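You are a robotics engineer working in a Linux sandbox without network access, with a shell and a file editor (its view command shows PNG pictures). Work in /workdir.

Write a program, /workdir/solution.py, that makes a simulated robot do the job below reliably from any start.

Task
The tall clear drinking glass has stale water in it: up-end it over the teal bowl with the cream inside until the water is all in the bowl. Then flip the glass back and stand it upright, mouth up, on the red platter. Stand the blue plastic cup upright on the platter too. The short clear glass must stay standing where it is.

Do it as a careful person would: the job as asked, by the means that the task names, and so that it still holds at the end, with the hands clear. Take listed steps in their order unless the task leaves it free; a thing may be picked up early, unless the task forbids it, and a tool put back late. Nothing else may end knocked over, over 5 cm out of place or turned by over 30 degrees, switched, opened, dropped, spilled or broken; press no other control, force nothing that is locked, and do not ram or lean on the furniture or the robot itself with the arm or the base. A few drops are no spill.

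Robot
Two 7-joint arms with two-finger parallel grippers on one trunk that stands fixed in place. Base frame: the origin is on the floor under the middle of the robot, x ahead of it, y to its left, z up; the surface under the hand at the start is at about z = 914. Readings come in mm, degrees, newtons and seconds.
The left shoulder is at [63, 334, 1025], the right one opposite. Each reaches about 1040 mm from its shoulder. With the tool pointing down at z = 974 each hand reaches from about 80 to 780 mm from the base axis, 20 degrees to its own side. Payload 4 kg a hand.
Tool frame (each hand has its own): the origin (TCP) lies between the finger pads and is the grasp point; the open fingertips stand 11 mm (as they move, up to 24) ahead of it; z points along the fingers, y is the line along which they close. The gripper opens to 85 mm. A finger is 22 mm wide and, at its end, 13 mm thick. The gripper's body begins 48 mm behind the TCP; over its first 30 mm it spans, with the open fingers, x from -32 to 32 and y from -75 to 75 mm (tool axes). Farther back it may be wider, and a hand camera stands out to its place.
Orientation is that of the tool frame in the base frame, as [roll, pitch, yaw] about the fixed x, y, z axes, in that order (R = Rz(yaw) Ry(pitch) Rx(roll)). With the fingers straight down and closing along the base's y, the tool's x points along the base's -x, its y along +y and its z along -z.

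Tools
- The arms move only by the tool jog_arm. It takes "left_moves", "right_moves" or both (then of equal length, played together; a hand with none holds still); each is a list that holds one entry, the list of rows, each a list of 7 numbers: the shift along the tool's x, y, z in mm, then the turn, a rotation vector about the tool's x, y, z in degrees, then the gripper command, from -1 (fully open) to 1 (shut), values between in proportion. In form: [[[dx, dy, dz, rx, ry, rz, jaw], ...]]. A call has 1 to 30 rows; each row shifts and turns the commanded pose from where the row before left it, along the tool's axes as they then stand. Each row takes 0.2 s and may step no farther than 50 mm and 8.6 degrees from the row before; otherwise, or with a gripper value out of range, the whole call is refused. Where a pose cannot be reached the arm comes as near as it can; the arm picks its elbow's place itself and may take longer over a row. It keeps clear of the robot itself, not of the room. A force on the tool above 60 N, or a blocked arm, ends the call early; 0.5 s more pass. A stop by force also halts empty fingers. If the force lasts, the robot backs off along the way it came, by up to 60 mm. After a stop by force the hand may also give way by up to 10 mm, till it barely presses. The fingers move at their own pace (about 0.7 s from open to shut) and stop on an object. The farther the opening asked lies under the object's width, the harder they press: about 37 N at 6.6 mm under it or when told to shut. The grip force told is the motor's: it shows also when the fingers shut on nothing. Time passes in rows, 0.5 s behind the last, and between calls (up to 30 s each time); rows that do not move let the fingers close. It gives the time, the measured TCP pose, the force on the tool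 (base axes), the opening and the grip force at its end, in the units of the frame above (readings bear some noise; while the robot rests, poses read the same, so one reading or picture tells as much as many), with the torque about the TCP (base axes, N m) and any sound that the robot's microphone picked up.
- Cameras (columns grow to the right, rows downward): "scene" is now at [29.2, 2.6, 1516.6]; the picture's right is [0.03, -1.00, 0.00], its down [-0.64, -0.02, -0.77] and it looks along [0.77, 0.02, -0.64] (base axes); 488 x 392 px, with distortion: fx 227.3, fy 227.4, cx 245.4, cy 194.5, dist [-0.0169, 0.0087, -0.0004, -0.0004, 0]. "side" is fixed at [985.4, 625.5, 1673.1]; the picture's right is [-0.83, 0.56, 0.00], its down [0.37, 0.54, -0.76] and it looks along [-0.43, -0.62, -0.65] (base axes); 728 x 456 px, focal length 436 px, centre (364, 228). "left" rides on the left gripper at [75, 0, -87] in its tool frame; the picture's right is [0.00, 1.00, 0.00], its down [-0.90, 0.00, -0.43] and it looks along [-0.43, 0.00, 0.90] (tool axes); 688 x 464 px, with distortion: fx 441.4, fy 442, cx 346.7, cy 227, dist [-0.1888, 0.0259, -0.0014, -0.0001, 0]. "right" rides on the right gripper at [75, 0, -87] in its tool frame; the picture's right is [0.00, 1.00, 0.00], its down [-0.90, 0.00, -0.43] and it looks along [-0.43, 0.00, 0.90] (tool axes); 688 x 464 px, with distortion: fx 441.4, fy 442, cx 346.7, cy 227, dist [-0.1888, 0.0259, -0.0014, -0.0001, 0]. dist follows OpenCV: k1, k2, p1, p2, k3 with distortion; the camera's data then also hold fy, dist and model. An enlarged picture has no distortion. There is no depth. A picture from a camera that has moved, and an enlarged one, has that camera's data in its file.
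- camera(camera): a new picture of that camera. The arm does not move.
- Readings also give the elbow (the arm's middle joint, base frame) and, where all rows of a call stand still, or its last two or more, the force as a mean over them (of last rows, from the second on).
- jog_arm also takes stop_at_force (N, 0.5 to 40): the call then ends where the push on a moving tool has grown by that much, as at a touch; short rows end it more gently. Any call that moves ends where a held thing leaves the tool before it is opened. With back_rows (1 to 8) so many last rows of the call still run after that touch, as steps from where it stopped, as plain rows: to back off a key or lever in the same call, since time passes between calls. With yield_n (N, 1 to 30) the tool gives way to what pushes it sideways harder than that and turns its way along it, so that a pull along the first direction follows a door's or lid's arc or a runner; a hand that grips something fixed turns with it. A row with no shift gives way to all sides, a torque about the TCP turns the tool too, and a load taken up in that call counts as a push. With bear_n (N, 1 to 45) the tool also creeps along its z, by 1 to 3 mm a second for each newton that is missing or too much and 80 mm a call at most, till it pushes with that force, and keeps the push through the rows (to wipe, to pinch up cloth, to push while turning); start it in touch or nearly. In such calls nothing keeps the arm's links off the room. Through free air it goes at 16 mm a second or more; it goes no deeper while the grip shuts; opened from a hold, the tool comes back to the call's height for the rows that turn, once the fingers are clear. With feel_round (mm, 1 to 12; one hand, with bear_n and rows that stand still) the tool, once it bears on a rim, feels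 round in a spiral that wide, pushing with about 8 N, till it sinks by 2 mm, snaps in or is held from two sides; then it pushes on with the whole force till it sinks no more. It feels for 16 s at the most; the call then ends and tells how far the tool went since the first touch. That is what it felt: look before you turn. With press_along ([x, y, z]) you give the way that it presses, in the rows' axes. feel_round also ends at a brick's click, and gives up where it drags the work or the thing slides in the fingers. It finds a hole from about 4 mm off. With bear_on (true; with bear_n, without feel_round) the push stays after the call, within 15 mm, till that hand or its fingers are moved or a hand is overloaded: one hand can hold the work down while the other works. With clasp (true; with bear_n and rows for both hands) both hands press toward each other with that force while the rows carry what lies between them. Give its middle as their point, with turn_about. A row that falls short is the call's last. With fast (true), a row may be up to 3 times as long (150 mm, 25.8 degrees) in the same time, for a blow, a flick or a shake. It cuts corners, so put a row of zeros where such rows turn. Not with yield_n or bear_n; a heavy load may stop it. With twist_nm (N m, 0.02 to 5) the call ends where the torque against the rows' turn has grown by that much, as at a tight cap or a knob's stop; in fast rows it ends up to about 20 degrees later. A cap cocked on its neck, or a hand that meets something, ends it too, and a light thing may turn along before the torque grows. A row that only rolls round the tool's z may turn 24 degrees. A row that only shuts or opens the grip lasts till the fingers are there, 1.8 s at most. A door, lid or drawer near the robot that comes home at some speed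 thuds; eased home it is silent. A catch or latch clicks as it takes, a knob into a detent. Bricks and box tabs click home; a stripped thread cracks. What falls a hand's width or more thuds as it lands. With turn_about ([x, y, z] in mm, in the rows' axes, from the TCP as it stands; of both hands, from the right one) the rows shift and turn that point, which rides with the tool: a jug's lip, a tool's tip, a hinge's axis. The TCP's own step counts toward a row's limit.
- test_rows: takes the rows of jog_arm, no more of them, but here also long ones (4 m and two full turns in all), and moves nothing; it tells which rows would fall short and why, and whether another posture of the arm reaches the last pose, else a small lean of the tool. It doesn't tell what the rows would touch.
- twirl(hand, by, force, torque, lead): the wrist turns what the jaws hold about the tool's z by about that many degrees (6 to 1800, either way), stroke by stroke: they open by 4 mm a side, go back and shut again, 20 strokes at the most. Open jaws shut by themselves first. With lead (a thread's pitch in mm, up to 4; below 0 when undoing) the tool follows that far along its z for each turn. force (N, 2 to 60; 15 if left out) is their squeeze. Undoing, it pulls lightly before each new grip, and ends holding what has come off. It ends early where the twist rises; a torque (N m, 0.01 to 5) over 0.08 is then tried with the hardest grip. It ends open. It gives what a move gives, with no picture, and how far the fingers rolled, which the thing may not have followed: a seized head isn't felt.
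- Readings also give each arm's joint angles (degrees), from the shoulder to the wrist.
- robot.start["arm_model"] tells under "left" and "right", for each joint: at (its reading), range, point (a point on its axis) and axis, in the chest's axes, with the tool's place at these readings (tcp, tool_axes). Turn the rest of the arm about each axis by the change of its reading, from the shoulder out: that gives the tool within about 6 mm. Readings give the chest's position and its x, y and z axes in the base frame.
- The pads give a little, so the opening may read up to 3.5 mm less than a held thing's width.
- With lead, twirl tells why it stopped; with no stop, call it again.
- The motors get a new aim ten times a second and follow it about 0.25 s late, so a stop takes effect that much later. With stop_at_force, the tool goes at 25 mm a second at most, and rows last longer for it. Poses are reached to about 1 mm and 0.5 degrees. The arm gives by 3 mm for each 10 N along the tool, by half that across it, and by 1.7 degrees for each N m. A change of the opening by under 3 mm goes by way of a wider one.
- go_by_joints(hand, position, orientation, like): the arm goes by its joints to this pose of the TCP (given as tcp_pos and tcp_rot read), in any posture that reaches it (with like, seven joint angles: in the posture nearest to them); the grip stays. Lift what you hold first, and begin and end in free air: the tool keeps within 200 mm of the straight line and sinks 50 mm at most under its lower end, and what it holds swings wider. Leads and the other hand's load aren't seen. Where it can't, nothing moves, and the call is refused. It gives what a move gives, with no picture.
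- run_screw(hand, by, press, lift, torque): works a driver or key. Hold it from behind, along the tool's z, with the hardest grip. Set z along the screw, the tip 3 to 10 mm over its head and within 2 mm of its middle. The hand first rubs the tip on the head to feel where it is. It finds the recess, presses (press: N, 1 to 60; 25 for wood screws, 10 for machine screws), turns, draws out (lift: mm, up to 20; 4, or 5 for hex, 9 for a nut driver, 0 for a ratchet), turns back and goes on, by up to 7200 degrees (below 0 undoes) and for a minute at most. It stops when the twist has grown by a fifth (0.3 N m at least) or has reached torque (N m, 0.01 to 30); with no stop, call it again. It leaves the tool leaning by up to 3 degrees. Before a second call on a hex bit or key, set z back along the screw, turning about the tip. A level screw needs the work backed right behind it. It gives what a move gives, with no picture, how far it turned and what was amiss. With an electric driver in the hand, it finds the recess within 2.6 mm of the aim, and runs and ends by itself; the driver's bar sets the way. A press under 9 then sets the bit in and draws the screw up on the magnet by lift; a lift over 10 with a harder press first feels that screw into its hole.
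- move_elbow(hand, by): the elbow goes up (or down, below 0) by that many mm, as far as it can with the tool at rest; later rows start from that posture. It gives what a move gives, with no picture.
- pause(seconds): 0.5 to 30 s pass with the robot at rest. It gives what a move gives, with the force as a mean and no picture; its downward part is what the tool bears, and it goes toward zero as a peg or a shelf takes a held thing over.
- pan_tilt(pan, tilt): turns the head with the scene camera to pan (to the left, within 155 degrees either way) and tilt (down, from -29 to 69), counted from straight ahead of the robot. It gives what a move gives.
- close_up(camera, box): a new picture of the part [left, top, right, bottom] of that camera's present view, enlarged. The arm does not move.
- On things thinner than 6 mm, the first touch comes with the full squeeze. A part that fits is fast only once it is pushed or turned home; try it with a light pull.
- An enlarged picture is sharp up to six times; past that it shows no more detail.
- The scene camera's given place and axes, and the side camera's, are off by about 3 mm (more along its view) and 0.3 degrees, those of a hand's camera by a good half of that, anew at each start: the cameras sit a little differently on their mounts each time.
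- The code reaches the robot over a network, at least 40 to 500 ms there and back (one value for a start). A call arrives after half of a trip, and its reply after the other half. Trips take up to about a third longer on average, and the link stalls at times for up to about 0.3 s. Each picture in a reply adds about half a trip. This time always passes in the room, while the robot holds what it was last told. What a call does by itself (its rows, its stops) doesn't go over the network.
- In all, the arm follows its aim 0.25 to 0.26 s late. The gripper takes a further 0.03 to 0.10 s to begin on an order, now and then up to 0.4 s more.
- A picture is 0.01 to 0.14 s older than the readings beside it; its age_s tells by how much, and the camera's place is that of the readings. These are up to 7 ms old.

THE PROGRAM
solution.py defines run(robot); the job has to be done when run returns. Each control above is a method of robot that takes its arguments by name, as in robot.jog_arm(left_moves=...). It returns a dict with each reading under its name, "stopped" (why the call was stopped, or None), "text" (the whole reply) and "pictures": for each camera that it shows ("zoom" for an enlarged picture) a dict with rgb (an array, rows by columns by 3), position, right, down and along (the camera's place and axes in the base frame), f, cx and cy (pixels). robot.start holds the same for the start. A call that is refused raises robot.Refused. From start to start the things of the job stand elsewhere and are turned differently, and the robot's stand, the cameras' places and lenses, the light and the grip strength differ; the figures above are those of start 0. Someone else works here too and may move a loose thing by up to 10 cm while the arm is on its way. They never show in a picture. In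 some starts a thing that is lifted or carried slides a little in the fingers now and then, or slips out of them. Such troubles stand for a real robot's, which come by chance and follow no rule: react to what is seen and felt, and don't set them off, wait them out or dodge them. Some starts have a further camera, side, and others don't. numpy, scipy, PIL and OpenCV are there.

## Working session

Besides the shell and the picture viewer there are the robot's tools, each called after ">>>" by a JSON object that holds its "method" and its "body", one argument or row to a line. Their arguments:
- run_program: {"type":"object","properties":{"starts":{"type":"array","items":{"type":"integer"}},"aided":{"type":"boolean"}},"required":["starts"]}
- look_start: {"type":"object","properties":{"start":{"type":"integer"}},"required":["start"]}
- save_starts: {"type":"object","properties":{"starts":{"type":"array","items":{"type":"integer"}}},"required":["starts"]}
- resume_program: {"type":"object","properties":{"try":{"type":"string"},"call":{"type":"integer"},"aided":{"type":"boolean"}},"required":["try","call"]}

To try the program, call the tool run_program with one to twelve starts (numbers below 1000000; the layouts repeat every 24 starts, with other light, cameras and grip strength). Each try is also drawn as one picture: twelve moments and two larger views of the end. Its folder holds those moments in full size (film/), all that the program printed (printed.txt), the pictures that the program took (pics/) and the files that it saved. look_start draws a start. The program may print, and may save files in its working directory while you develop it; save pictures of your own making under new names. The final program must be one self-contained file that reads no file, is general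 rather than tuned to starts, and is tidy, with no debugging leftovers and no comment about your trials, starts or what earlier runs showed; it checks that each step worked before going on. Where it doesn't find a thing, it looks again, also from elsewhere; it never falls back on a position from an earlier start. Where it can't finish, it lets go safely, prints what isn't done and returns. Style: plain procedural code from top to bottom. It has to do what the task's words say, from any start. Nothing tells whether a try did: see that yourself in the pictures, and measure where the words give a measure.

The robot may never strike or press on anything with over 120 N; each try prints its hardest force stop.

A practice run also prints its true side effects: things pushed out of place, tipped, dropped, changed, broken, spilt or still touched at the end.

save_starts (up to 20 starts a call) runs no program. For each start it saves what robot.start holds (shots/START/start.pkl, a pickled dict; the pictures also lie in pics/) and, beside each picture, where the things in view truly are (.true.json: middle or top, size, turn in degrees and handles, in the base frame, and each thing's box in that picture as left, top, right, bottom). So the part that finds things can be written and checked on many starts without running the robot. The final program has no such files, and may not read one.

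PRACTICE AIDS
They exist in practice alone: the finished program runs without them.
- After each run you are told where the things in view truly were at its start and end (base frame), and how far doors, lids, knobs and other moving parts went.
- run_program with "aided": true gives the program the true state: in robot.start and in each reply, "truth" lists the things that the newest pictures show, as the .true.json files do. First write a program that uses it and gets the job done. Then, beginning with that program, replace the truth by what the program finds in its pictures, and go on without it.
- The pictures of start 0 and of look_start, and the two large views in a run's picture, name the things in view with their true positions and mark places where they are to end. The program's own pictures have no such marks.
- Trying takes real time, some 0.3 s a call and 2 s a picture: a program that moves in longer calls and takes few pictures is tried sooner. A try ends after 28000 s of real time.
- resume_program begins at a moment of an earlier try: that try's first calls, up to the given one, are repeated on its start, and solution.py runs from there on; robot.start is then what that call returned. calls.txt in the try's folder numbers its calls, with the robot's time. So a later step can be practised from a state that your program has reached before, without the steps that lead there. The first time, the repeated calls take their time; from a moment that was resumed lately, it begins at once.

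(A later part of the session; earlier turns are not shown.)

```bash
cd /workdir && wc -l solution.py && sed -n 1,330p solution.py
```

```text
643 solution.py
"""Empty the tall glass into the bowl, then stand it and the blue cup on the platter.

The right hand does the work. The left hand and the head watch it with their cameras.
Lengths are in mm and angles in degrees, in the base frame. A pose is
[x, y, z, heading, pitch, roll]: the TCP, the way the fingers point (pitch counts
downward) and the turn about them, with the hand's camera on top at roll 0.
"""
import itertools

import cv2
import numpy as np
from scipy.spatial.transform import Rotation, Slerp

COUNTER = 914.0
TRAVEL_HEIGHT = COUNTER + 205
WORK_MIDDLE, WORK_REACH = np.array([620.0, -50.0, COUNTER]), 390.0
NUDGE_REACH = 125.0
ATTEMPTS = 12

# Radius at the foot, radius at the rim and height of each thing.
SHAPE = {
    "platter": (100.0, 165.0, 35.5),
    "bowl": (35.0, 68.5, 58.5),
    "cup": (28.5, 36.0, 100.0),
    "glass": (28.0, 32.5, 120.0),
    "short glass": (30.0, 35.0, 85.5),
}
PLATTER_OVAL, PLATTER_FLOOR = 0.885, COUNTER + 6
LOOKS_LIKE = {"glass": "short glass", "short glass": "glass"}

# Hue, its tolerance, least saturation and least value (OpenCV's scales), and the share of the wall that shows it.
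COLOUR = {
    "platter": (1, 7, 140, 70, 0.7),
    "bowl": (86, 16, 80, 16, 0.2),
    "cup": (110, 11, 105, 22, 0.8),
}

# A hold: the TCP's height over the thing's foot, how far its axis lies ahead of the TCP,
# and the hand's pitch at which it is upright. The first hold of each thing leaves most room for a slide.
HOLDS = {"glass": [{"height": 64.0, "ahead": 6.0, "pitch": 22.0}, {"height": 75.0, "ahead": 5.0, "pitch": 24.0},
                   {"height": 86.0, "ahead": 4.0, "pitch": 27.0}],
         "cup": [{"height": 77.0, "ahead": 4.0, "pitch": 32.0}, {"height": 82.0, "ahead": 4.0, "pitch": 42.0}]}
HOLD_TOLERANCE = {"height": 7.0, "ahead": 7.5, "pitch": 7.0}
OPEN, SHUT = -1.0, 1.0

# The hand and wrist as balls [x, y, z, radius] in the tool frame.
WRIST_BACK = 309.0
HAND = np.array(
    [(0, s * y, z, r) for s in (1, -1)
     for y, z, r in ((48, 2, 14), (52, -22, 17), (61, -42, 17), (57, -78, 18), (20, -72, 27))]
    + [(-42, 0, -100, 24), (79, 0, -97, 23), (56, 25, -157, 27), (56, -25, -157, 27)]
    + [(0, 0, z, 43) for z in (-125, -160, -195, -230, -265)] + [(0, 0, -WRIST_BACK, 65)], float)
SHOULDER, ARM_FOLDED, ARM_STRETCHED, TRUNK_ROOM = np.array([63.0, -334.0, 1025.0]), 240.0, 728.0, 270.0

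# The wall cupboard and the wall lie beyond these corners, counted toward the wall, along it and upward.
WALL_AXES = Rotation.from_euler("z", -45, degrees=True).as_matrix()
KEEP_OUT = ((525.0, 60.0, COUNTER + 490), (845.0, -20.0, 0.0))

# Where the hands wait and watch, and the arms' postures there.
STATION = np.array([370.0, -320, 1190, 45, 24, 0])
PAST_CUPBOARD = np.array([300.0, -250, 1190, 45, 50, -60])
LOOKOUTS = np.array([[400.0, 350, 1215, -55, 20, 0], [500, 410, 1260, -68, 28, 0], [340, 290, 1240, -42, 24, 0]])
POSTURE = {"left": [70, -60, 58, 112, 0, 52, 53], "right": [-60, -9, 0, 123, -62, 93, 117]}


class Setback(Exception):
    """A step went wrong."""


# ---------------------------------------------------------------- poses

def axes_of(poses):
    """Tool axes (as columns) of one pose or of an array of poses."""
    h, p, r = np.moveaxis(np.radians(np.asarray(poses, float)[..., 3:]), -1, 0)
    z = np.stack([np.cos(h) * np.cos(p), np.sin(h) * np.cos(p), -np.sin(p)], -1)
    up = np.stack([np.cos(h) * np.sin(p), np.sin(h) * np.sin(p), np.cos(p)], -1)
    x = up * np.cos(r)[..., None] + np.cross(z, up) * np.sin(r)[..., None]
    return np.stack([x, np.cross(z, x), z], -1)


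def tool(job):
    """Measured TCP and tool axes of the right hand."""
    return (np.array(job["now"]["right_tcp_pos"], float),
            Rotation.from_euler("xyz", job["now"]["right_tcp_rot"], degrees=True).as_matrix())


def pose_now(job):
    """Measured pose of the right hand."""
    tcp, axes = tool(job)
    heading, pitch = np.arctan2(axes[1, 2], axes[0, 2]), -np.arcsin(axes[2, 2])
    return np.array([*tcp, *np.degrees([heading, pitch, np.arctan2(-axes[2, 1], axes[2, 0])])])


def shifted(pose, back=0.0, up=0.0):
    """The pose drawn back (level, against its heading) and raised."""
    h = np.radians(pose[3])
    return pose + [-back * np.cos(h), -back * np.sin(h), up, 0, 0, 0]


def at_height(pose, z):
    return shifted(pose, up=z - pose[2])


def apart(a, b):
    """Level distance between places."""
    return np.linalg.norm(a[..., :2] - b[..., :2], axis=-1)


# ---------------------------------------------------------------- seeing

def project(view, points):
    """Pixel places of points, as complex numbers."""
    ray = points - view["position"]
    depth = np.maximum(ray @ view["along"], 1)
    return view["cx"] + 1j * view["cy"] + view["f"] * (ray @ view["right"] + 1j * (ray @ view["down"])) / depth


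def sample(image, pixels):
    """Values of the image at these pixels, zero outside it."""
    rows = np.clip(pixels.imag + 1.5, 0, image.shape[0] + 1).astype(int)
    columns = np.clip(pixels.real + 1.5, 0, image.shape[1] + 1).astype(int)
    return np.pad(image, 1)[rows, columns]


def take_view(job, camera):
    """A sharp picture without distortion, a mask for each coloured thing, and the camera's error per mm of range."""
    whole = job["robot"].start["pictures"][camera]
    height, width = whole["rgb"].shape[:2]
    box = [0.04 * width, 0.02 * height, 0.96 * width, 0.98 * height]
    if camera == "scene":
        ring = WORK_REACH * np.exp(1j * np.radians(np.arange(0, 360, 30)))
        pixels = project(whole, WORK_MIDDLE + [(p.real, p.imag, 50) for p in ring])
        box = np.clip([pixels.real.min(), pixels.imag.min(), pixels.real.max(), pixels.imag.max()],
                      0, [width, height] * 2)
    view = job["robot"].close_up(camera=camera, box=[int(edge) for edge in box])["pictures"]["zoom"]
    hue, saturation, value = cv2.split(cv2.cvtColor(cv2.blur(view["rgb"], (3, 3)), cv2.COLOR_RGB2HSV))
    masks = {name: (np.abs((hue.astype(int) - aim + 90) % 180 - 90) <= span) & (saturation > pale) & (value > dark)
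             for name, (aim, span, pale, dark, _) in COLOUR.items()}
    return {**view, "masks": masks, "error": 0.02 if camera == "scene" else 0.011}


def edge_field(view, name, distance):
    """Edges at the scale of the thing's outline: strength up to 1, at twice the angle of their normal."""
    blur = max(0.7, SHAPE[name][1] / 34 * view["f"] / distance)
    image = cv2.GaussianBlur(16 * np.sqrt(view["rgb"].astype(np.float32)), (0, 0), blur)
    slope = (cv2.Sobel(image, -1, 1, 0) + 1j * cv2.Sobel(image, -1, 0, 1)) * (blur / 8)
    edges = (slope ** 2).mean(2) / ((np.abs(slope) ** 2).mean(2) + 4)
    if name not in COLOUR:
        edges *= cv2.GaussianBlur(view["masks"]["cup"].astype(np.float32), (0, 0), 2 * blur) < 0.1
    return cv2.GaussianBlur(edges.real, (0, 0), blur) + 1j * cv2.GaussianBlur(edges.imag, (0, 0), blur)


def on_wall(name, feet, angles, shares, turn=0.0):
    """Points on the wall of the thing standing at each foot, by angle round it and share of its height."""
    foot, rim, height = SHAPE[name]
    oval = PLATTER_OVAL if name == "platter" else 1.0
    angles, shares = np.broadcast_arrays(angles - turn, shares)
    level = (foot + (rim - foot) * shares) * (np.cos(angles) + 1j * oval * np.sin(angles)) * np.exp(1j * turn)
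    return feet[:, None] + np.stack([level.real, level.imag, height * shares], -1).astype(np.float32)


def along_edges(view, edges, lines):
    """How well each line of points lies along edges of the picture, up to 1."""
    pixels = project(view, lines)
    way = np.diff(pixels) ** 2
    return -(sample(edges, (pixels[:, 1:] + pixels[:, :-1]) / 2) * way.conj() / (np.abs(way) + 1e-6)).real.mean(1)


def match(view, edges, name, feet):
    """How well the picture shows the thing standing upright at each foot, up to 1."""
    foot, rim, height = SHAPE[name]
    round_it = np.linspace(0, 2 * np.pi, 33)
    score = np.ones(len(feet))
    if name in COLOUR:
        wall = project(view, on_wall(name, feet, round_it[:-1:2], np.tile([0.55, 0.8], 8)))
        score = np.minimum(1, sample(view["masks"][name], wall).mean(1) / COLOUR[name][4])
    likely = score > 0.3
    feet = feet[likely]
    turns = np.radians(np.arange(0, 180, 15)) if name == "platter" else [0.0]
    fit = np.max([along_edges(view, edges, on_wall(name, feet, round_it, 1.0, turn)) for turn in turns], 0)
    if height > rim:
        eye = view["position"] - feet
        facing = np.arctan2(eye[:, 1:2], eye[:, :1])
        flank = np.arccos(np.clip((foot + (rim - foot) * eye[:, 2] / height) / np.hypot(*eye[:, :2].T), -1, 1))
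        sides = [on_wall(name, feet, facing + way * flank[:, None], np.linspace(0.05, 0.9, 7)) for way in (1, -1)]
        fit = 0.6 * fit + 0.2 * sum(along_edges(view, edges, side) for side in sides)
    score[likely] *= fit
    return score * likely


def feet_round(job, name, middle, reach, step):
    """A square grid of places where the thing could stand."""
    ticks = np.arange(-reach, reach + step / 2, step)
    x, y = np.meshgrid(middle[0] + ticks, middle[1] + ticks)
    feet = np.column_stack([x.ravel(), y.ravel(), np.full(x.size, COUNTER)])
    if name in HOLDS and "platter" in job["at"]:
        feet[apart(feet, job["at"]["platter"]) < SHAPE["platter"][0] + 15, 2] = PLATTER_FLOOR
    return feet


def locate(job, name, views):
    """Where the views agree that the thing stands, and how far off that may be. None for both if it isn't seen."""
    middle, reach = (job["at"][name], NUDGE_REACH) if name in job["at"] else (WORK_MIDDLE, WORK_REACH)
    top, step = np.array([0, 0, SHAPE[name][2]]), SHAPE[name][1] / (15 if name in job["at"] else 11)
    feet = feet_round(job, name, middle, reach, step)
    sightings, support = [], np.zeros(len(feet))
    for view in views:
        distance = np.linalg.norm(middle + top - view["position"])
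        edges = edge_field(view, name, distance)
        score = match(view, edges, name, feet)
        span = 2 * round(view["error"] * distance / step) + 1
        widened = cv2.dilate(score.reshape(round(len(feet) ** 0.5), -1), np.ones((span, span))).ravel()
        support += np.maximum(0.9 * widened + 0.1 * score - 0.25, 0)
        sightings.append((view, edges, score))
    if LOOKS_LIKE.get(name) in job["at"]:
        support *= apart(feet, job["at"][LOOKS_LIKE[name]]) > 100
    best = feet[support.argmax()]
    if support.max() < 0.12 + 0.08 * len(views):
        return None, None
    places, weights = [], []
    for view, edges, score in sightings:
        score = score * (apart(feet, best) < 18 + step)
        if score.max() > 0.4:
            close = feet_round(job, name, feet[score.argmax()], step, step / 5)
            places.append(close[match(view, edges, name, close).argmax()])
            error = np.hypot(view["error"] * np.linalg.norm(places[-1] + top - view["position"]), step / 2)
            weights.append(min(1, 4 * (score.max() - 0.39)) / error ** 2)
    return (np.average(places, 0, weights), sum(weights) ** -0.5) if places else (None, None)


def measure_hold(job, name):
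    """How the thing sits between the fingers and how far it is off their middle. None if it isn't seen there."""
    view, (tcp, axes), usual = take_view(job, "right"), tool(job), job["hold"]
    edges, play = edge_field(view, name, 120), 3.0 if job["held"] else 7.5
    feet = np.array(list(itertools.product(np.arange(-9, 20, 1.5), np.arange(-play, play + 1, 1.5),
                                           -np.arange(SHAPE[name][2] + 4, max(usual["height"] - 36, 24), -2))))
    rims, floors = (on_wall(name, feet, np.linspace(0, 2 * np.pi, 25), share) for share in (1.0, 0.04))
    fits = []
    for pitch in usual["pitch"] + np.arange(-24, 25, 3):
        turn = axes_of([0, 0, 0, 0, pitch, 0]) @ axes.T
        level = {**view, **{key: turn @ view[key] for key in ("right", "down", "along")},
                 "position": turn @ (view["position"] - tcp)}
        rim = along_edges(level, edges, rims)
        likely = np.argsort(-rim)[:200]
        score = rim[likely] + (0.4 * along_edges(level, edges, floors[likely]) if name in COLOUR else 0)
        best = likely[score.argmax()]
        fits.append((score.max() - 0.01 * min(abs(pitch - usual["pitch"]), 9), rim[best], pitch, *feet[best]))
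    _, clearness, pitch, ahead, aside, depth = max(fits)
    return {"height": -depth, "ahead": ahead, "pitch": pitch, "aside": aside} if clearness > 0.45 else None


# ---------------------------------------------------------------- moving

def rows_through(job, poses, step=None, turn=None):
    """Rows from the present pose through the given ones: one for each, or short ones that ease in and out."""
    tcp, axes = tool(job)
    places = np.vstack([tcp, np.array(poses)[:, :3]])
    turns = Rotation.from_matrix([axes, *axes_of(poses)])
    if step:
        lengths = np.maximum(np.linalg.norm(np.diff(places, axis=0), axis=1) / step,
                             np.degrees((turns[:-1].inv() * turns[1:]).magnitude()) / turn) + 1e-3
        marks = np.cumsum([0, *lengths])
        count = int(np.ceil(marks[-1])) + 2
        paces = np.cumsum([0, *np.minimum(np.minimum(np.arange(1, count + 1), np.arange(count, 0, -1)), 2.5)])
        times = paces / paces[-1] * marks[-1]
        places = np.column_stack([np.interp(times, marks, column) for column in places.T])
        turns = Slerp(marks, turns)(times)
    back = turns[:-1].inv()
    return np.column_stack([back.apply(np.diff(places, axis=0)), (back * turns[1:]).as_rotvec(degrees=True),
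                            np.full(len(places) - 1, job["jaw"])])


def jog(job, rows, **options):
    """Play the rows. Gives why they were stopped, or None."""
    for part in np.array_split(rows, int(np.ceil(len(rows) / 30))):
        job["now"] = job["robot"].jog_arm(right_moves=[part.tolist()], **options)
        if job["now"]["stopped"]:
            break
    return job["now"]["stopped"]


def move(job, poses, step=25.0, turn=5.0):
    """Move the right hand through the poses and check that it got there."""
    stopped = jog(job, rows_through(job, poses, step, turn))
    rest = rows_through(job, poses[-1:])[0]
    if stopped or np.linalg.norm(rest[:3]) > 6 or np.linalg.norm(rest[3:6]) > 3:
        raise Setback(stopped or "the hand fell short of its aim")


def in_reach(job, poses):
    """Whether the arm can follow these poses from where it is."""
    return "every row is in reach" in job["robot"].test_rows(right_moves=[rows_through(job, poses).tolist()])["text"]


def set_jaw(job, jaw):
    job["jaw"] = jaw
    jog(job, np.array([[0, 0, 0, 0, 0, 0, jaw]] * 3))


def is_gripping(job):
    """Whether the fingers are shut on something as wide as a glass or cup."""
    return job["jaw"] == SHUT and 50 < job["now"]["right_opening"] < 79


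def swing(job, hand, pose, posture):
    """Take an empty hand by its joints to a pose in free air."""
    angles = Rotation.from_matrix(axes_of(pose)).as_euler("xyz", degrees=True)
    job["now"] = job["robot"].go_by_joints(hand=hand, position=pose[:3].tolist(), orientation=angles.tolist(),
                                           like=[float(angle) for angle in posture])
    if job["now"]["stopped"]:
        raise Setback(job["now"]["stopped"])


# ---------------------------------------------------------------- planning

def held_points(job):
    """Three rings on the held thing, in the tool frame. The first lies below its foot, as room for a slide."""
    hold = job["hold"]
    foot = np.array([[hold["ahead"], 0, -hold["height"]]])
    rings = on_wall(job["held"], foot, np.radians(np.arange(0, 360, 45)), np.array([[-0.2], [0.4], [1.0]]))
    return rings @ axes_of([0, 0, 0, 0, hold["pitch"], 0])


def clearance(job, poses, without=()):
    """Least gap at each pose between the hand, with what it holds, and the room and the other things."""
    axes = np.swapaxes(axes_of(poses), -1, -2)
    balls = poses[..., None, :3] + HAND[:, :3] @ axes
    gaps = [balls[..., 2] - COUNTER - HAND[:, 3]]
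    gaps += [np.linalg.norm(np.maximum(corner - balls @ WALL_AXES, 0), axis=-1) - HAND[:, 3] for corner in KEEP_OUT]
    for name, at in job["at"].items():
```

```bash
cd /workdir && sed -n 330,700p solution.py
```

```text
    for name, at in job["at"].items():
        parts = [(balls, HAND[:, 3])] if name not in without else []
        if job["held"] and name != "platter":
            parts.append((poses[..., None, :3] + held_points(job).reshape(-1, 3) @ axes, 3))
        for points, radius in parts:
            foot, rim, height = SHAPE[name]
            off, top = apart(points, at), at[2] + height
            if name == "platter":
                top = np.interp(off + radius, PLATTER_OVAL * np.array([foot, rim]), [PLATTER_FLOOR, top])
            gaps.append(np.hypot(np.maximum(off - rim, 0), np.maximum(points[..., 2] - top, 0)) - radius)
    return np.concatenate(gaps, -1).min(-1)


def filled_in(job, paths):
    """Poses at close intervals along each path, from where the hand is."""
    starts = np.concatenate([np.broadcast_to(pose_now(job), paths[:, :1].shape), paths[:, :-1]], 1)
    share = np.linspace(0.2, 1, 5)[:, None]
    return (starts[:, :, None] * (1 - share) + paths[:, :, None] * share).reshape(len(paths), -1, 6)


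def choose(job, paths, merit, without=()):
    """The best of the paths that keeps clear of everything and that the arm can follow."""
    paths = np.array(paths)
    poses = filled_in(job, paths)
    gap = clearance(job, poses, without).min(1)
    wrist = paths[..., :3] - WRIST_BACK * axes_of(paths)[..., 2]
    arm = wrist - SHOULDER
    span = np.linalg.norm(arm, axis=-1)
    bend = np.abs(paths[..., 3] - np.degrees(np.arctan2(arm[..., 1], arm[..., 0])) - 70).max(1)
    score = (merit + np.minimum(gap, 28) - np.maximum(0.03 * bend, 0.5 * bend - 18)
             - 0.2 * np.abs(span - np.clip(span, ARM_FOLDED + 30, ARM_STRETCHED - 68)).max(1))
    cramped = (span < ARM_FOLDED) | (np.hypot(wrist[..., 0], wrist[..., 1]) < TRUNK_ROOM)
    score[(gap < 5) | (cramped | (span > ARM_STRETCHED)).any(1)] = -np.inf
    for _ in range(10):
        best = score.argmax()
        if np.isinf(score[best]):
            break
        if in_reach(job, paths[best]):
            return paths[best]
        score -= 12 * (np.abs(paths[:, -1, 3] - paths[best, -1, 3]) < 10)
        score[best] = -np.inf
    raise Setback("no clear way is in reach")


def carry_height(job):
    """TCP height at which the held thing passes over those that stand on the counter."""
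    tallest = max(SHAPE[name][2] for name, at in job["at"].items() if at[2] < COUNTER + 3)
    return COUNTER + tallest + 34 + job["hold"]["height"]


def grip_pose(hold, foot, heading):
    """Pose of the hand that so holds a thing standing at this foot."""
    return shifted(np.array([*foot, heading, hold["pitch"], 0]), hold["ahead"], hold["height"])


def way_out(grip):
    """The poses that lead from a grip along the fingers off the thing, and then up over everything."""
    pitch = np.radians(max(grip[4], 0))
    near = shifted(grip, 58 * np.cos(pitch), 58 * np.sin(pitch))
    return [near, at_height(near, max(TRAVEL_HEIGHT, near[2]))]


def plan_grip(job, name):
    """Poses over the thing, near it, at the grip and lifted."""
    headings = np.arange(-30, 111, 5)
    grips = [grip_pose(hold, job["at"][name], heading) for hold in HOLDS[name] for heading in headings]
    paths = [[*way_out(grip)[::-1], grip, at_height(grip, TRAVEL_HEIGHT)] for grip in grips]
    return choose(job, paths, np.repeat(-14.0 * np.arange(len(HOLDS[name])), len(headings)), without=[name])


def mouth_way(job, axes):
    """The way that the held thing's mouth faces at these tool axes."""
    return axes @ axes_of([0, 0, 0, 0, job["hold"]["pitch"], 0])[2]


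def plan_pour(job, name):
    """Poses that up-end the glass, low over the bowl and with its lip over the bowl's middle."""
    bowl, pitch, rings = job["at"][name], job["hold"]["pitch"], held_points(job)
    rolls = np.array([0, 30, 52, 70, 90, 105, 120, 135, 150, 165, 178.0])
    headings = np.arange(-15, 98, 7.5)
    paths = np.zeros((len(headings), len(rolls), 6))
    paths[..., 3] = headings[:, None]
    paths[..., 4] = np.interp(rolls, [105, 178], [pitch, 14 - pitch])
    paths[..., 5] = np.copysign(rolls, job["now"]["right_joint angles"][6])
    axes = axes_of(paths)
    mouth, along = axes @ rings[2].mean(0), mouth_way(job, axes)
    downhill = along * along[..., 2:] - [0, 0, 1]
    downhill[:, 0] = downhill[:, 1]
    downhill /= np.linalg.norm(downhill, axis=-1, keepdims=True)
    lip = mouth + SHAPE["glass"][1] * downhill * np.interp(rolls, [120, 165], [1, 0])[:, None]
    paths[..., :2] = bowl[:2] - lip[..., :2] - 14 * along[..., :2]
    paths[..., 2] = bowl[2] + SHAPE[name][2] + 21 - (axes[..., 2, :] @ rings.reshape(-1, 3).T).min(-1)
    for _ in range(30):
        paths[..., 2] += 5 * (clearance(job, paths) < 16)
    paths[:, 0, 2] = np.maximum(paths[:, 0, 2], carry_height(job))
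    fall = (paths[..., 2] + lip[..., 2])[:, 3:6].max(1) - bowl[2]
    return choose(job, paths, -0.5 * fall)


def set_down_paths(job, spots):
    """For each spot and heading: poses over the spot, on it, drawn back from it and up again."""
    grips = [grip_pose(job["hold"], spot, heading) for spot in spots for heading in np.arange(-15, 98, 7.5)]
    return [[at_height(grip, carry_height(job)), grip, *way_out(grip)] for grip in grips]


def plan_on_platter(job, name):
    """Way to a spot on the platter's flat floor: the glass away from the cup's side, the cup opposite the glass."""
    ring = 50 * np.exp(1j * np.radians(np.arange(0, 360, 20)))
    spots = np.array([[*job["at"][name][:2], PLATTER_FLOOR]]) + [(p.real, p.imag, 0) for p in ring]
    other = "cup" if job["held"] == "glass" else "glass"
    room = apart(spots, job["at"].get(other, STATION))
    paths = set_down_paths(job, spots)
    return choose(job, paths, np.repeat(0.4 * room, len(paths) // len(spots)))


def plan_put_back(job):
    """Way to the place where the held thing stood, or to a free one near it, away from the counter's edge."""
    steps = np.array(list(itertools.product((0, 45, 90), (-45, 0, 45), (0,)))) @ WALL_AXES.T
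    paths = set_down_paths(job, job["came from"] + steps)
    return choose(job, paths, np.repeat(-0.2 * np.linalg.norm(steps, axis=1), len(paths) // len(steps)))


# ---------------------------------------------------------------- the job's steps

def look(job, needed):
    """Bring the things' places up to date. Search all over, and from elsewhere, for needed ones that don't show.

    Gives the needed ones that weren't found.
    """
    for attempt in range(len(LOOKOUTS) + 1):
        if attempt > 1:
            job["lookout"] = (job["lookout"] + 1) % len(LOOKOUTS)
            swing(job, "left", LOOKOUTS[job["lookout"]], POSTURE["left"])
        views = [take_view(job, camera) for camera in ("scene", "left", "right")[:2 if job["held"] else 3]]
        for name in SHAPE:
            place, error = locate(job, name, views) if name != job["held"] else (None, None)
            if place is None:
                if name in needed:
                    job["at"].pop(name, None)
            elif name not in job["at"] or error < 4 or apart(place, job["at"][name]) > 1.5 * error:
                job["at"][name] = place
        missing = [name for name in needed if name not in job["at"]]
        if not missing:
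            break
    return missing


def stayed(job, *names):
    """Look again. Gives whether these things are still where they were."""
    before = {name: job["at"][name] for name in names}
    missing = look(job, names)
    if missing:
        raise Setback(f"the {missing[0]} is out of sight")
    return all(apart(job["at"][name], at) < 11 + SHAPE[name][1] / 30 for name, at in before.items())


def check_hold(job):
    """See how the held thing sits in the fingers now. Gives whether it has slid."""
    if not is_gripping(job):
        raise Setback(f"the {job['held']} has slipped out")
    seen, old = measure_hold(job, job["held"]), job["hold"]
    if seen:
        job["hold"] = {key: seen[key] if abs(seen[key] - old[key]) > limit else old[key]
                       for key, limit in HOLD_TOLERANCE.items()}
    return job["hold"] != old


def come_over(job, plan, *names):
    """Go to the first pose of a plan about these things, and plan anew until the plan still fits there."""
    for _ in range(4):
        path = plan(job, *names)
        move(job, path[:1])
        slid = job["held"] and check_hold(job)
        if stayed(job, *names) and not slid and clearance(job, filled_in(job, path[None]), names).min() > 2:
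            return path
    raise Setback("things keep shifting")


def pick_up(job, name):
    """Grip the thing from the side and lift it."""
    heading, pitch = come_over(job, plan_grip, name)[0, 3:5]
    job["hold"] = hold = next(hold for hold in HOLDS[name] if hold["pitch"] == pitch)
    move(job, way_out(grip_pose(hold, job["at"][name], heading))[:1])
    place, _ = locate(job, name, [take_view(job, "right")])
    if place is None or apart(place, job["at"][name]) > 8:
        raise Setback(f"the {name} is no longer in front of the fingers")
    grip = grip_pose(hold, place, heading)
    move(job, [way_out(grip)[0], grip], step=12)
    seen = measure_hold(job, name)
    if seen is None or abs(seen["aside"]) > 7 or abs(seen["ahead"] - hold["ahead"]) > 11:
        raise Setback(f"the {name} is not between the fingers")
    set_jaw(job, SHUT)
    if not is_gripping(job):
        set_jaw(job, OPEN)
        raise Setback(f"the fingers missed the {name}")
    del job["at"][name]
    job["held"], job["came from"] = name, place
    move(job, [at_height(grip, carry_height(job))], step=8)
    check_hold(job)


def pour(job):
    """Up-end the glass over the bowl, let it drain, see that it hangs mouth down and turn it back."""
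    path = come_over(job, plan_pour, "bowl")
    move(job, path[1:3])
    if check_hold(job) or not stayed(job, "bowl"):
        raise Setback("the glass or the bowl shifted before the pour")
    move(job, path[3:7], turn=2.2)
    move(job, path[7:])
    job["now"] = job["robot"].pause(seconds=3)
    height = job["hold"]["height"]
    check_hold(job)
    job["poured"] = bool(mouth_way(job, tool(job)[1])[2] < -0.8)
    move(job, [shifted(pose, up=15 + abs(job["hold"]["height"] - height)) for pose in path[::-1]], turn=6.5)
    check_hold(job)
    if not job["poured"]:
        raise Setback("the glass did not come to hang mouth down")
    if not stayed(job, "bowl"):
        print("The bowl was moved during the pour, so some water may have missed it.")


def set_down(job, plan, *onto):
    """Lower the held thing by this plan until it stands, let go, draw back and see that it stays up."""
    name, grip = job["held"], come_over(job, plan, *onto)[1]
    move(job, [shifted(grip, up=42)], step=15)
    if not stayed(job, *onto):
        raise Setback(f"the place for the {name} has been moved")
    touched = jog(job, rows_through(job, [shifted(grip, up=-24)], 3, 5), stop_at_force=4)
    if not (touched and is_gripping(job)) or pose_now(job)[2] > grip[2] + 14:
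        raise Setback(f"the {name} found no footing")
    set_jaw(job, OPEN)
    job["held"], job["at"][name] = None, shifted(grip, -job["hold"]["ahead"], -job["hold"]["height"])[:3]
    move(job, way_out(pose_now(job)), step=14)
    if not stayed(job, name):
        raise Setback(f"the {name} is not where it was put down")


def regroup(job):
    """Take the right hand up, upright and back to its station, with whatever it still holds."""
    if not is_gripping(job):
        job["held"] = None
    pose = pose_now(job)
    if pose[4] > 70:
        swing(job, "left", LOOKOUTS[0], POSTURE["left"])
        swing(job, "right", PAST_CUPBOARD, job["now"]["right_joint angles"])
        swing(job, "right", STATION, POSTURE["right"])
        return
    if job["jaw"] == OPEN and pose[2] < TRAVEL_HEIGHT - 20:
        pose = way_out(pose)[0]
    height = max(pose[2], carry_height(job) if job["held"] else TRAVEL_HEIGHT)
    pitch = job["hold"]["pitch"] if job["held"] else STATION[4]
    up = at_height(pose, height)
    upright, home = np.array([*up[:4], pitch, 0]), np.array([*STATION[:4], pitch, 0])
    move(job, [pose, up, (up + upright) / 2, upright])
    if job["held"] or in_reach(job, [at_height(home, height), home]):
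        move(job, [at_height(home, height), home])
    else:
        swing(job, "right", home, POSTURE["right"])
    if not job["held"] and job["jaw"] == SHUT:
        set_jaw(job, OPEN)


def hold_is_poor(job):
    """Whether the held thing has slid too far to be stood inside the platter's rim, or to be up-ended."""
    height, pitch = job["hold"]["height"], job["hold"]["pitch"]
    return height < 40 if job["poured"] else not (46 < height < SHAPE["glass"][2] - 15 and 8 < pitch < 40)


def left_to_do(job):
    """The things that don't yet stand on the platter as they should, in the order of the task."""
    placed = [name for name in HOLDS if name in job["at"] and "platter" in job["at"]
              and apart(job["at"][name], job["at"]["platter"]) < 85]
    return [name for name in HOLDS if name not in placed or (name == "glass" and not job["poured"])]


def errand(job, name):
    """Bring the thing to the platter, the glass by way of the bowl."""
    if not job["held"]:
        pick_up(job, name)
    if hold_is_poor(job):
        set_down(job, plan_put_back)
        raise Setback(f"the {name} slid in the fingers and needs a new grip")
    if not job["poured"]:
        pour(job)
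    set_down(job, plan_on_platter, "platter")


def run(robot):
    job = {"robot": robot, "now": robot.start, "at": {}, "held": None, "hold": None, "came from": None,
           "jaw": OPEN, "lookout": 0, "poured": False}
    for _ in range(ATTEMPTS):
        try:
            regroup(job)
            missing = look(job, [name for name in SHAPE if name != job["held"]])
            if missing:
                print("Not seen standing:", ", ".join(missing))
            if set(missing) - {"short glass"}:
                break
            if not left_to_do(job):
                print("Done: the water is in the bowl, and the glass and the cup stand on the platter.")
                return
            errand(job, job["held"] or left_to_do(job)[0])
        except (Setback, robot.Refused) as trouble:
            print("Setback:", trouble)
    try:
        regroup(job)
        if job["held"]:
            set_down(job, plan_put_back)
            regroup(job)
    except (Setback, robot.Refused) as trouble:
        print("Setback:", trouble)
    undone = ["pour the water into the bowl"] * (not job["poured"])
    undone += [f"stand the {name} on the platter" for name in left_to_do(job)]
    print("Not done:", "; ".join(undone) or "the last look at the result")
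```

>>> {"method": "run_program", "body": {
  "starts": [100,101,102,103,104,105,106,107,108,109,110,111]
}}

```text
start 100: the program ran to its end; ended at 180 s after 97 calls; force stops 0; side effects: none; picture: runs/020_start100/film.png
truly, at the start (base frame, mm): water glass middle [417.0, -64.0, 974.0], turned -135.0 degrees; soup bowl middle [522.0, -140.0, 944.0], turned -124.0 degrees; red platter middle [704.0, 193.0, 933.0], turned 48.0 degrees; plastic cup middle [388.0, 70.0, 964.0], turned 43.0 degrees; short glass middle [742.0, -120.0, 957.0], turned -135.0 degrees
truly, at the end (base frame, mm): water glass middle [754.0, 215.0, 980.0], turned -171.0 degrees; soup bowl middle [522.0, -140.0, 944.0], turned -124.0 degrees; red platter middle [704.0, 193.0, 933.0], turned 48.0 degrees; plastic cup middle [656.0, 178.0, 970.0], turned 19.0 degrees; short glass middle [742.0, -120.0, 957.0], turned -135.0 degrees
truly, parts that move: wide top drawer slides from 0 (shut) to 453 (open) mm: 0 at the start, 0 to 0 on the way, 0 at the end
Done: the water is in the bowl, and the glass and the cup stand on the platter.

start 101: the program ran to its end; ended at 153 s after 89 calls; force stops 0; side effects: none; picture: runs/020_start101/film.png
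truly, at the start (base frame, mm): water glass middle [453.0, -99.0, 974.0], turned -135.0 degrees; soup bowl middle [640.0, -237.0, 944.0], turned 90.0 degrees; red platter middle [745.0, 168.0, 933.0], turned -50.0 degrees; plastic cup middle [618.0, -41.0, 964.0], turned -45.0 degrees; short glass middle [778.0, -156.0, 957.0], turned -135.0 degrees
truly, at the end (base frame, mm): water glass middle [758.0, 218.0, 980.0], turned -140.0 degrees; soup bowl middle [640.0, -237.0, 944.0], turned 90.0 degrees; red platter middle [745.0, 168.0, 933.0], turned -50.0 degrees; plastic cup middle [743.0, 122.0, 970.0], turned -54.0 degrees; short glass middle [778.0, -156.0, 957.0], turned -135.0 degrees
truly, parts that move: wide top drawer slides from 0 (shut) to 453 (open) mm: 0 at the start, 0 to 0 on the way, 0 at the end
Done: the water is in the bowl, and the glass and the cup stand on the platter.

start 102: the program ran to its end; ended at 201 s after 121 calls; force stops 0; side effects: none; picture: runs/020_start102/film.png
truly, at the start (base frame, mm): water glass middle [417.0, -134.0, 974.0], turned -135.0 degrees; soup bowl middle [581.0, -249.0, 944.0], turned -38.0 degrees; red platter middle [693.0, 124.0, 933.0], turned -48.0 degrees; plastic cup middle [518.0, -54.0, 964.0], turned 140.0 degrees; short glass middle [742.0, -191.0, 957.0], turned -135.0 degrees
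truly, at the end (base frame, mm): water glass middle [733.0, 161.0, 980.0], turned -135.0 degrees; soup bowl middle [581.0, -249.0, 944.0], turned -38.0 degrees; red platter middle [693.0, 124.0, 933.0], turned -48.0 degrees; plastic cup middle [661.0, 96.0, 970.0], turned 157.0 degrees; short glass middle [742.0, -191.0, 957.0], turned -135.0 degrees
truly, parts that move: wide top drawer slides from 0 (shut) to 453 (open) mm: 0 at the start, 0 to 0 on the way, 0 at the end
Setback: the glass slid in the fingers and needs a new grip
Done: the water is in the bowl, and the glass and the cup stand on the platter.

start 103: the program ran to its end; ended at 191 s after 89 calls; force stops 0; side effects: none; picture: runs/020_start103/film.png
truly, at the start (base frame, mm): water glass middle [453.0, -99.0, 974.0], turned -135.0 degrees; soup bowl middle [632.0, -201.0, 944.0], turned 147.0 degrees; red platter middle [757.0, 134.0, 933.0], turned -135.0 degrees; plastic cup middle [475.0, 68.0, 964.0], turned -140.0 degrees; short glass middle [778.0, -156.0, 957.0], turned -135.0 degrees
truly, at the end (base frame, mm): water glass middle [808.0, 150.0, 980.0], turned -150.0 degrees; soup bowl middle [632.0, -201.0, 944.0], turned 147.0 degrees; red platter middle [757.0, 134.0, 933.0], turned -135.0 degrees; plastic cup middle [713.0, 115.0, 970.0], turned -159.0 degrees; short glass middle [778.0, -156.0, 957.0], turned -135.0 degrees
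truly, parts that move: wide top drawer slides from 0 (shut) to 453 (open) mm: 0 at the start, 0 to 0 on the way, 0 at the end
Done: the water is in the bowl, and the glass and the cup stand on the platter.

start 104: the program ran to its end; ended at 169 s after 89 calls; force stops 0; side effects: none; picture: runs/020_start104/film.png
truly, at the start (base frame, mm): water glass middle [417.0, -134.0, 974.0], turned -135.0 degrees; soup bowl middle [611.0, -269.0, 944.0], turned -75.0 degrees; red platter middle [721.0, 99.0, 933.0], turned -135.0 degrees; plastic cup middle [544.0, -65.0, 964.0], turned -15.0 degrees; short glass middle [742.0, -191.0, 957.0], turned -135.0 degrees
truly, at the end (base frame, mm): water glass middle [765.0, 134.0, 980.0], turned -135.0 degrees; soup bowl middle [611.0, -269.0, 944.0], turned -75.0 degrees; red platter middle [721.0, 99.0, 933.0], turned -135.0 degrees; plastic cup middle [689.0, 71.0, 970.0], turned -2.0 degrees; short glass middle [742.0, -191.0, 957.0], turned -135.0 degrees
truly, parts that move: wide top drawer slides from 0 (shut) to 453 (open) mm: 0 at the start, 0 to 0 on the way, 0 at the end
Done: the water is in the bowl, and the glass and the cup stand on the platter.

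start 105: the program ran to its end; ended at 182 s after 102 calls; force stops 0; side effects: none; picture: runs/020_start105/film.png
truly, at the start (base frame, mm): water glass middle [453.0, -99.0, 974.0], turned -135.0 degrees; soup bowl middle [561.0, -208.0, 944.0], turned -121.0 degrees; red platter middle [757.0, 134.0, 933.0], turned -135.0 degrees; plastic cup middle [600.0, -28.0, 964.0], turned 38.0 degrees; short glass middle [778.0, -156.0, 957.0], turned -135.0 degrees
truly, at the end (base frame, mm): water glass middle [783.0, 179.0, 980.0], turned -142.0 degrees; soup bowl middle [561.0, -208.0, 944.0], turned -121.0 degrees; red platter middle [757.0, 134.0, 933.0], turned -135.0 degrees; plastic cup middle [732.0, 89.0, 970.0], turned 14.0 degrees; short glass middle [778.0, -156.0, 957.0], turned -135.0 degrees
truly, parts that move: wide top drawer slides from 0 (shut) to 453 (open) mm: 0 at the start, 0 to 0 on the way, 0 at the end
Setback: the cup is no longer in front of the fingers
Done: the water is in the bowl, and the glass and the cup stand on the platter.

start 106: the program ran to its end; ended at 159 s after 89 calls; force stops 0; side effects: none; picture: runs/020_start106/film.png
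truly, at the start (base frame, mm): water glass middle [453.0, -99.0, 974.0], turned -135.0 degrees; soup bowl middle [621.0, -196.0, 944.0], turned 161.0 degrees; red platter middle [757.0, 134.0, 933.0], turned -135.0 degrees; plastic cup middle [549.0, 25.0, 964.0], turned 125.0 degrees; short glass middle [778.0, -155.0, 957.0], turned -135.0 degrees
truly, at the end (base frame, mm): water glass middle [812.0, 149.0, 980.0], turned -150.0 degrees; soup bowl middle [621.0, -196.0, 944.0], turned 161.0 degrees; red platter middle [757.0, 134.0, 933.0], turned -135.0 degrees; plastic cup middle [717.0, 116.0, 970.0], turned 110.0 degrees; short glass middle [778.0, -155.0, 957.0], turned -135.0 degrees
truly, parts that move: wide top drawer slides from 0 (shut) to 453 (open) mm: 0 at the start, 0 to 0 on the way, 0 at the end
Done: the water is in the bowl, and the glass and the cup stand on the platter.

start 107: the program ran to its end; ended at 173 s after 89 calls; force stops 0; side effects: none; picture: runs/020_start107/film.png
truly, at the start (base frame, mm): water glass middle [417.0, -134.0, 974.0], turned -135.0 degrees; soup bowl middle [564.0, -240.0, 944.0], turned -117.0 degrees; red platter middle [643.0, 97.0, 933.0], turned 124.0 degrees; plastic cup middle [392.0, -17.0, 964.0], turned -101.0 degrees; short glass middle [742.0, -191.0, 957.0], turned -135.0 degrees
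truly, at the end (base frame, mm): water glass middle [680.0, 130.0, 980.0], turned -135.0 degrees; soup bowl middle [564.0, -240.0, 944.0], turned -116.0 degrees; red platter middle [643.0, 97.0, 933.0], turned 124.0 degrees; plastic cup middle [604.0, 62.0, 970.0], turned -99.0 degrees; short glass middle [742.0, -191.0, 957.0], turned -135.0 degrees
truly, parts that move: wide top drawer slides from 0 (shut) to 453 (open) mm: 0 at the start, 0 to 0 on the way, 0 at the end
Done: the water is in the bowl, and the glass and the cup stand on the platter.

start 108: the program ran to its end; ended at 158 s after 89 calls; force stops 0; side effects: none; picture: runs/020_start108/film.png
truly, at the start (base frame, mm): water glass middle [488.0, -64.0, 974.0], turned -135.0 degrees; soup bowl middle [647.0, -194.0, 944.0], turned 136.0 degrees; red platter middle [792.0, 170.0, 933.0], turned -135.0 degrees; plastic cup middle [705.0, -73.0, 964.0], turned 58.0 degrees; short glass middle [813.0, -120.0, 957.0], turned -135.0 degrees
truly, at the end (base frame, mm): water glass middle [784.0, 221.0, 980.0], turned -140.0 degrees; soup bowl middle [647.0, -194.0, 944.0], turned 136.0 degrees; red platter middle [792.0, 170.0, 933.0], turned -135.0 degrees; plastic cup middle [784.0, 122.0, 970.0], turned 40.0 degrees; short glass middle [813.0, -120.0, 957.0], turned -135.0 degrees
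truly, parts that move: wide top drawer slides from 0 (shut) to 453 (open) mm: 0 at the start, 0 to 0 on the way, 0 at the end
Done: the water is in the bowl, and the glass and the cup stand on the platter.

start 109: the program ran to its end; ended at 144 s after 89 calls; force stops 0; side effects: none; picture: runs/020_start109/film.png
truly, at the start (base frame, mm): water glass middle [488.0, -64.0, 974.0], turned -135.0 degrees; soup bowl middle [651.0, -146.0, 944.0], turned -132.0 degrees; red platter middle [792.0, 170.0, 933.0], turned -135.0 degrees; plastic cup middle [533.0, 42.0, 964.0], turned -27.0 degrees; short glass middle [813.0, -120.0, 957.0], turned -135.0 degrees
truly, at the end (base frame, mm): water glass middle [841.0, 184.0, 980.0], turned -149.0 degrees; soup bowl middle [651.0, -146.0, 944.0], turned -132.0 degrees; red platter middle [792.0, 170.0, 933.0], turned -135.0 degrees; plastic cup middle [746.0, 149.0, 970.0], turned -47.0 degrees; short glass middle [813.0, -120.0, 957.0], turned -135.0 degrees
truly, parts that move: wide top drawer slides from 0 (shut) to 453 (open) mm: 0 at the start, 0 to 0 on the way, 0 at the end
Done: the water is in the bowl, and the glass and the cup stand on the platter.

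start 110: the program ran to its end; ended at 149 s after 89 calls; force stops 0; side effects: none; picture: runs/020_start110/film.png
truly, at the start (base frame, mm): water glass middle [417.0, -64.0, 974.0], turned -135.0 degrees; soup bowl middle [575.0, -53.0, 944.0], turned 135.0 degrees; red platter middle [721.0, 170.0, 933.0], turned -135.0 degrees; plastic cup middle [426.0, 70.0, 964.0], turned -75.0 degrees; short glass middle [742.0, -120.0, 957.0], turned -135.0 degrees
truly, at the end (base frame, mm): water glass middle [760.0, 199.0, 980.0], turned -149.0 degrees; soup bowl middle [575.0, -53.0, 944.0], turned 135.0 degrees; red platter middle [721.0, 170.0, 933.0], turned -135.0 degrees; plastic cup middle [681.0, 133.0, 970.0], turned -89.0 degrees; short glass middle [742.0, -120.0, 957.0], turned -135.0 degrees
truly, parts that move: wide top drawer slides from 0 (shut) to 453 (open) mm: 0 at the start, 0 to 0 on the way, 0 at the end
Done: the water is in the bowl, and the glass and the cup stand on the platter.

start 111: the program ran to its end; ended at 155 s after 94 calls; force stops 0; side effects: none; picture: runs/020_start111/film.png
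truly, at the start (base frame, mm): water glass middle [417.0, -64.0, 974.0], turned -135.0 degrees; soup bowl middle [557.0, -175.0, 944.0], turned 77.0 degrees; red platter middle [721.0, 170.0, 933.0], turned -135.0 degrees; plastic cup middle [495.0, -3.0, 964.0], turned 85.0 degrees; short glass middle [742.0, -120.0, 957.0], turned -135.0 degrees
truly, at the end (base frame, mm): water glass middle [748.0, 212.0, 980.0], turned -143.0 degrees; soup bowl middle [557.0, -175.0, 944.0], turned 77.0 degrees; red platter middle [721.0, 170.0, 933.0], turned -135.0 degrees; plastic cup middle [698.0, 127.0, 970.0], turned 84.0 degrees; short glass middle [742.0, -120.0, 957.0], turned -135.0 degrees
truly, parts that move: wide top drawer slides from 0 (shut) to 453 (open) mm: 0 at the start, 0 to 0 on the way, 0 at the end
Done: the water is in the bowl, and the glass and the cup stand on the platter.
```

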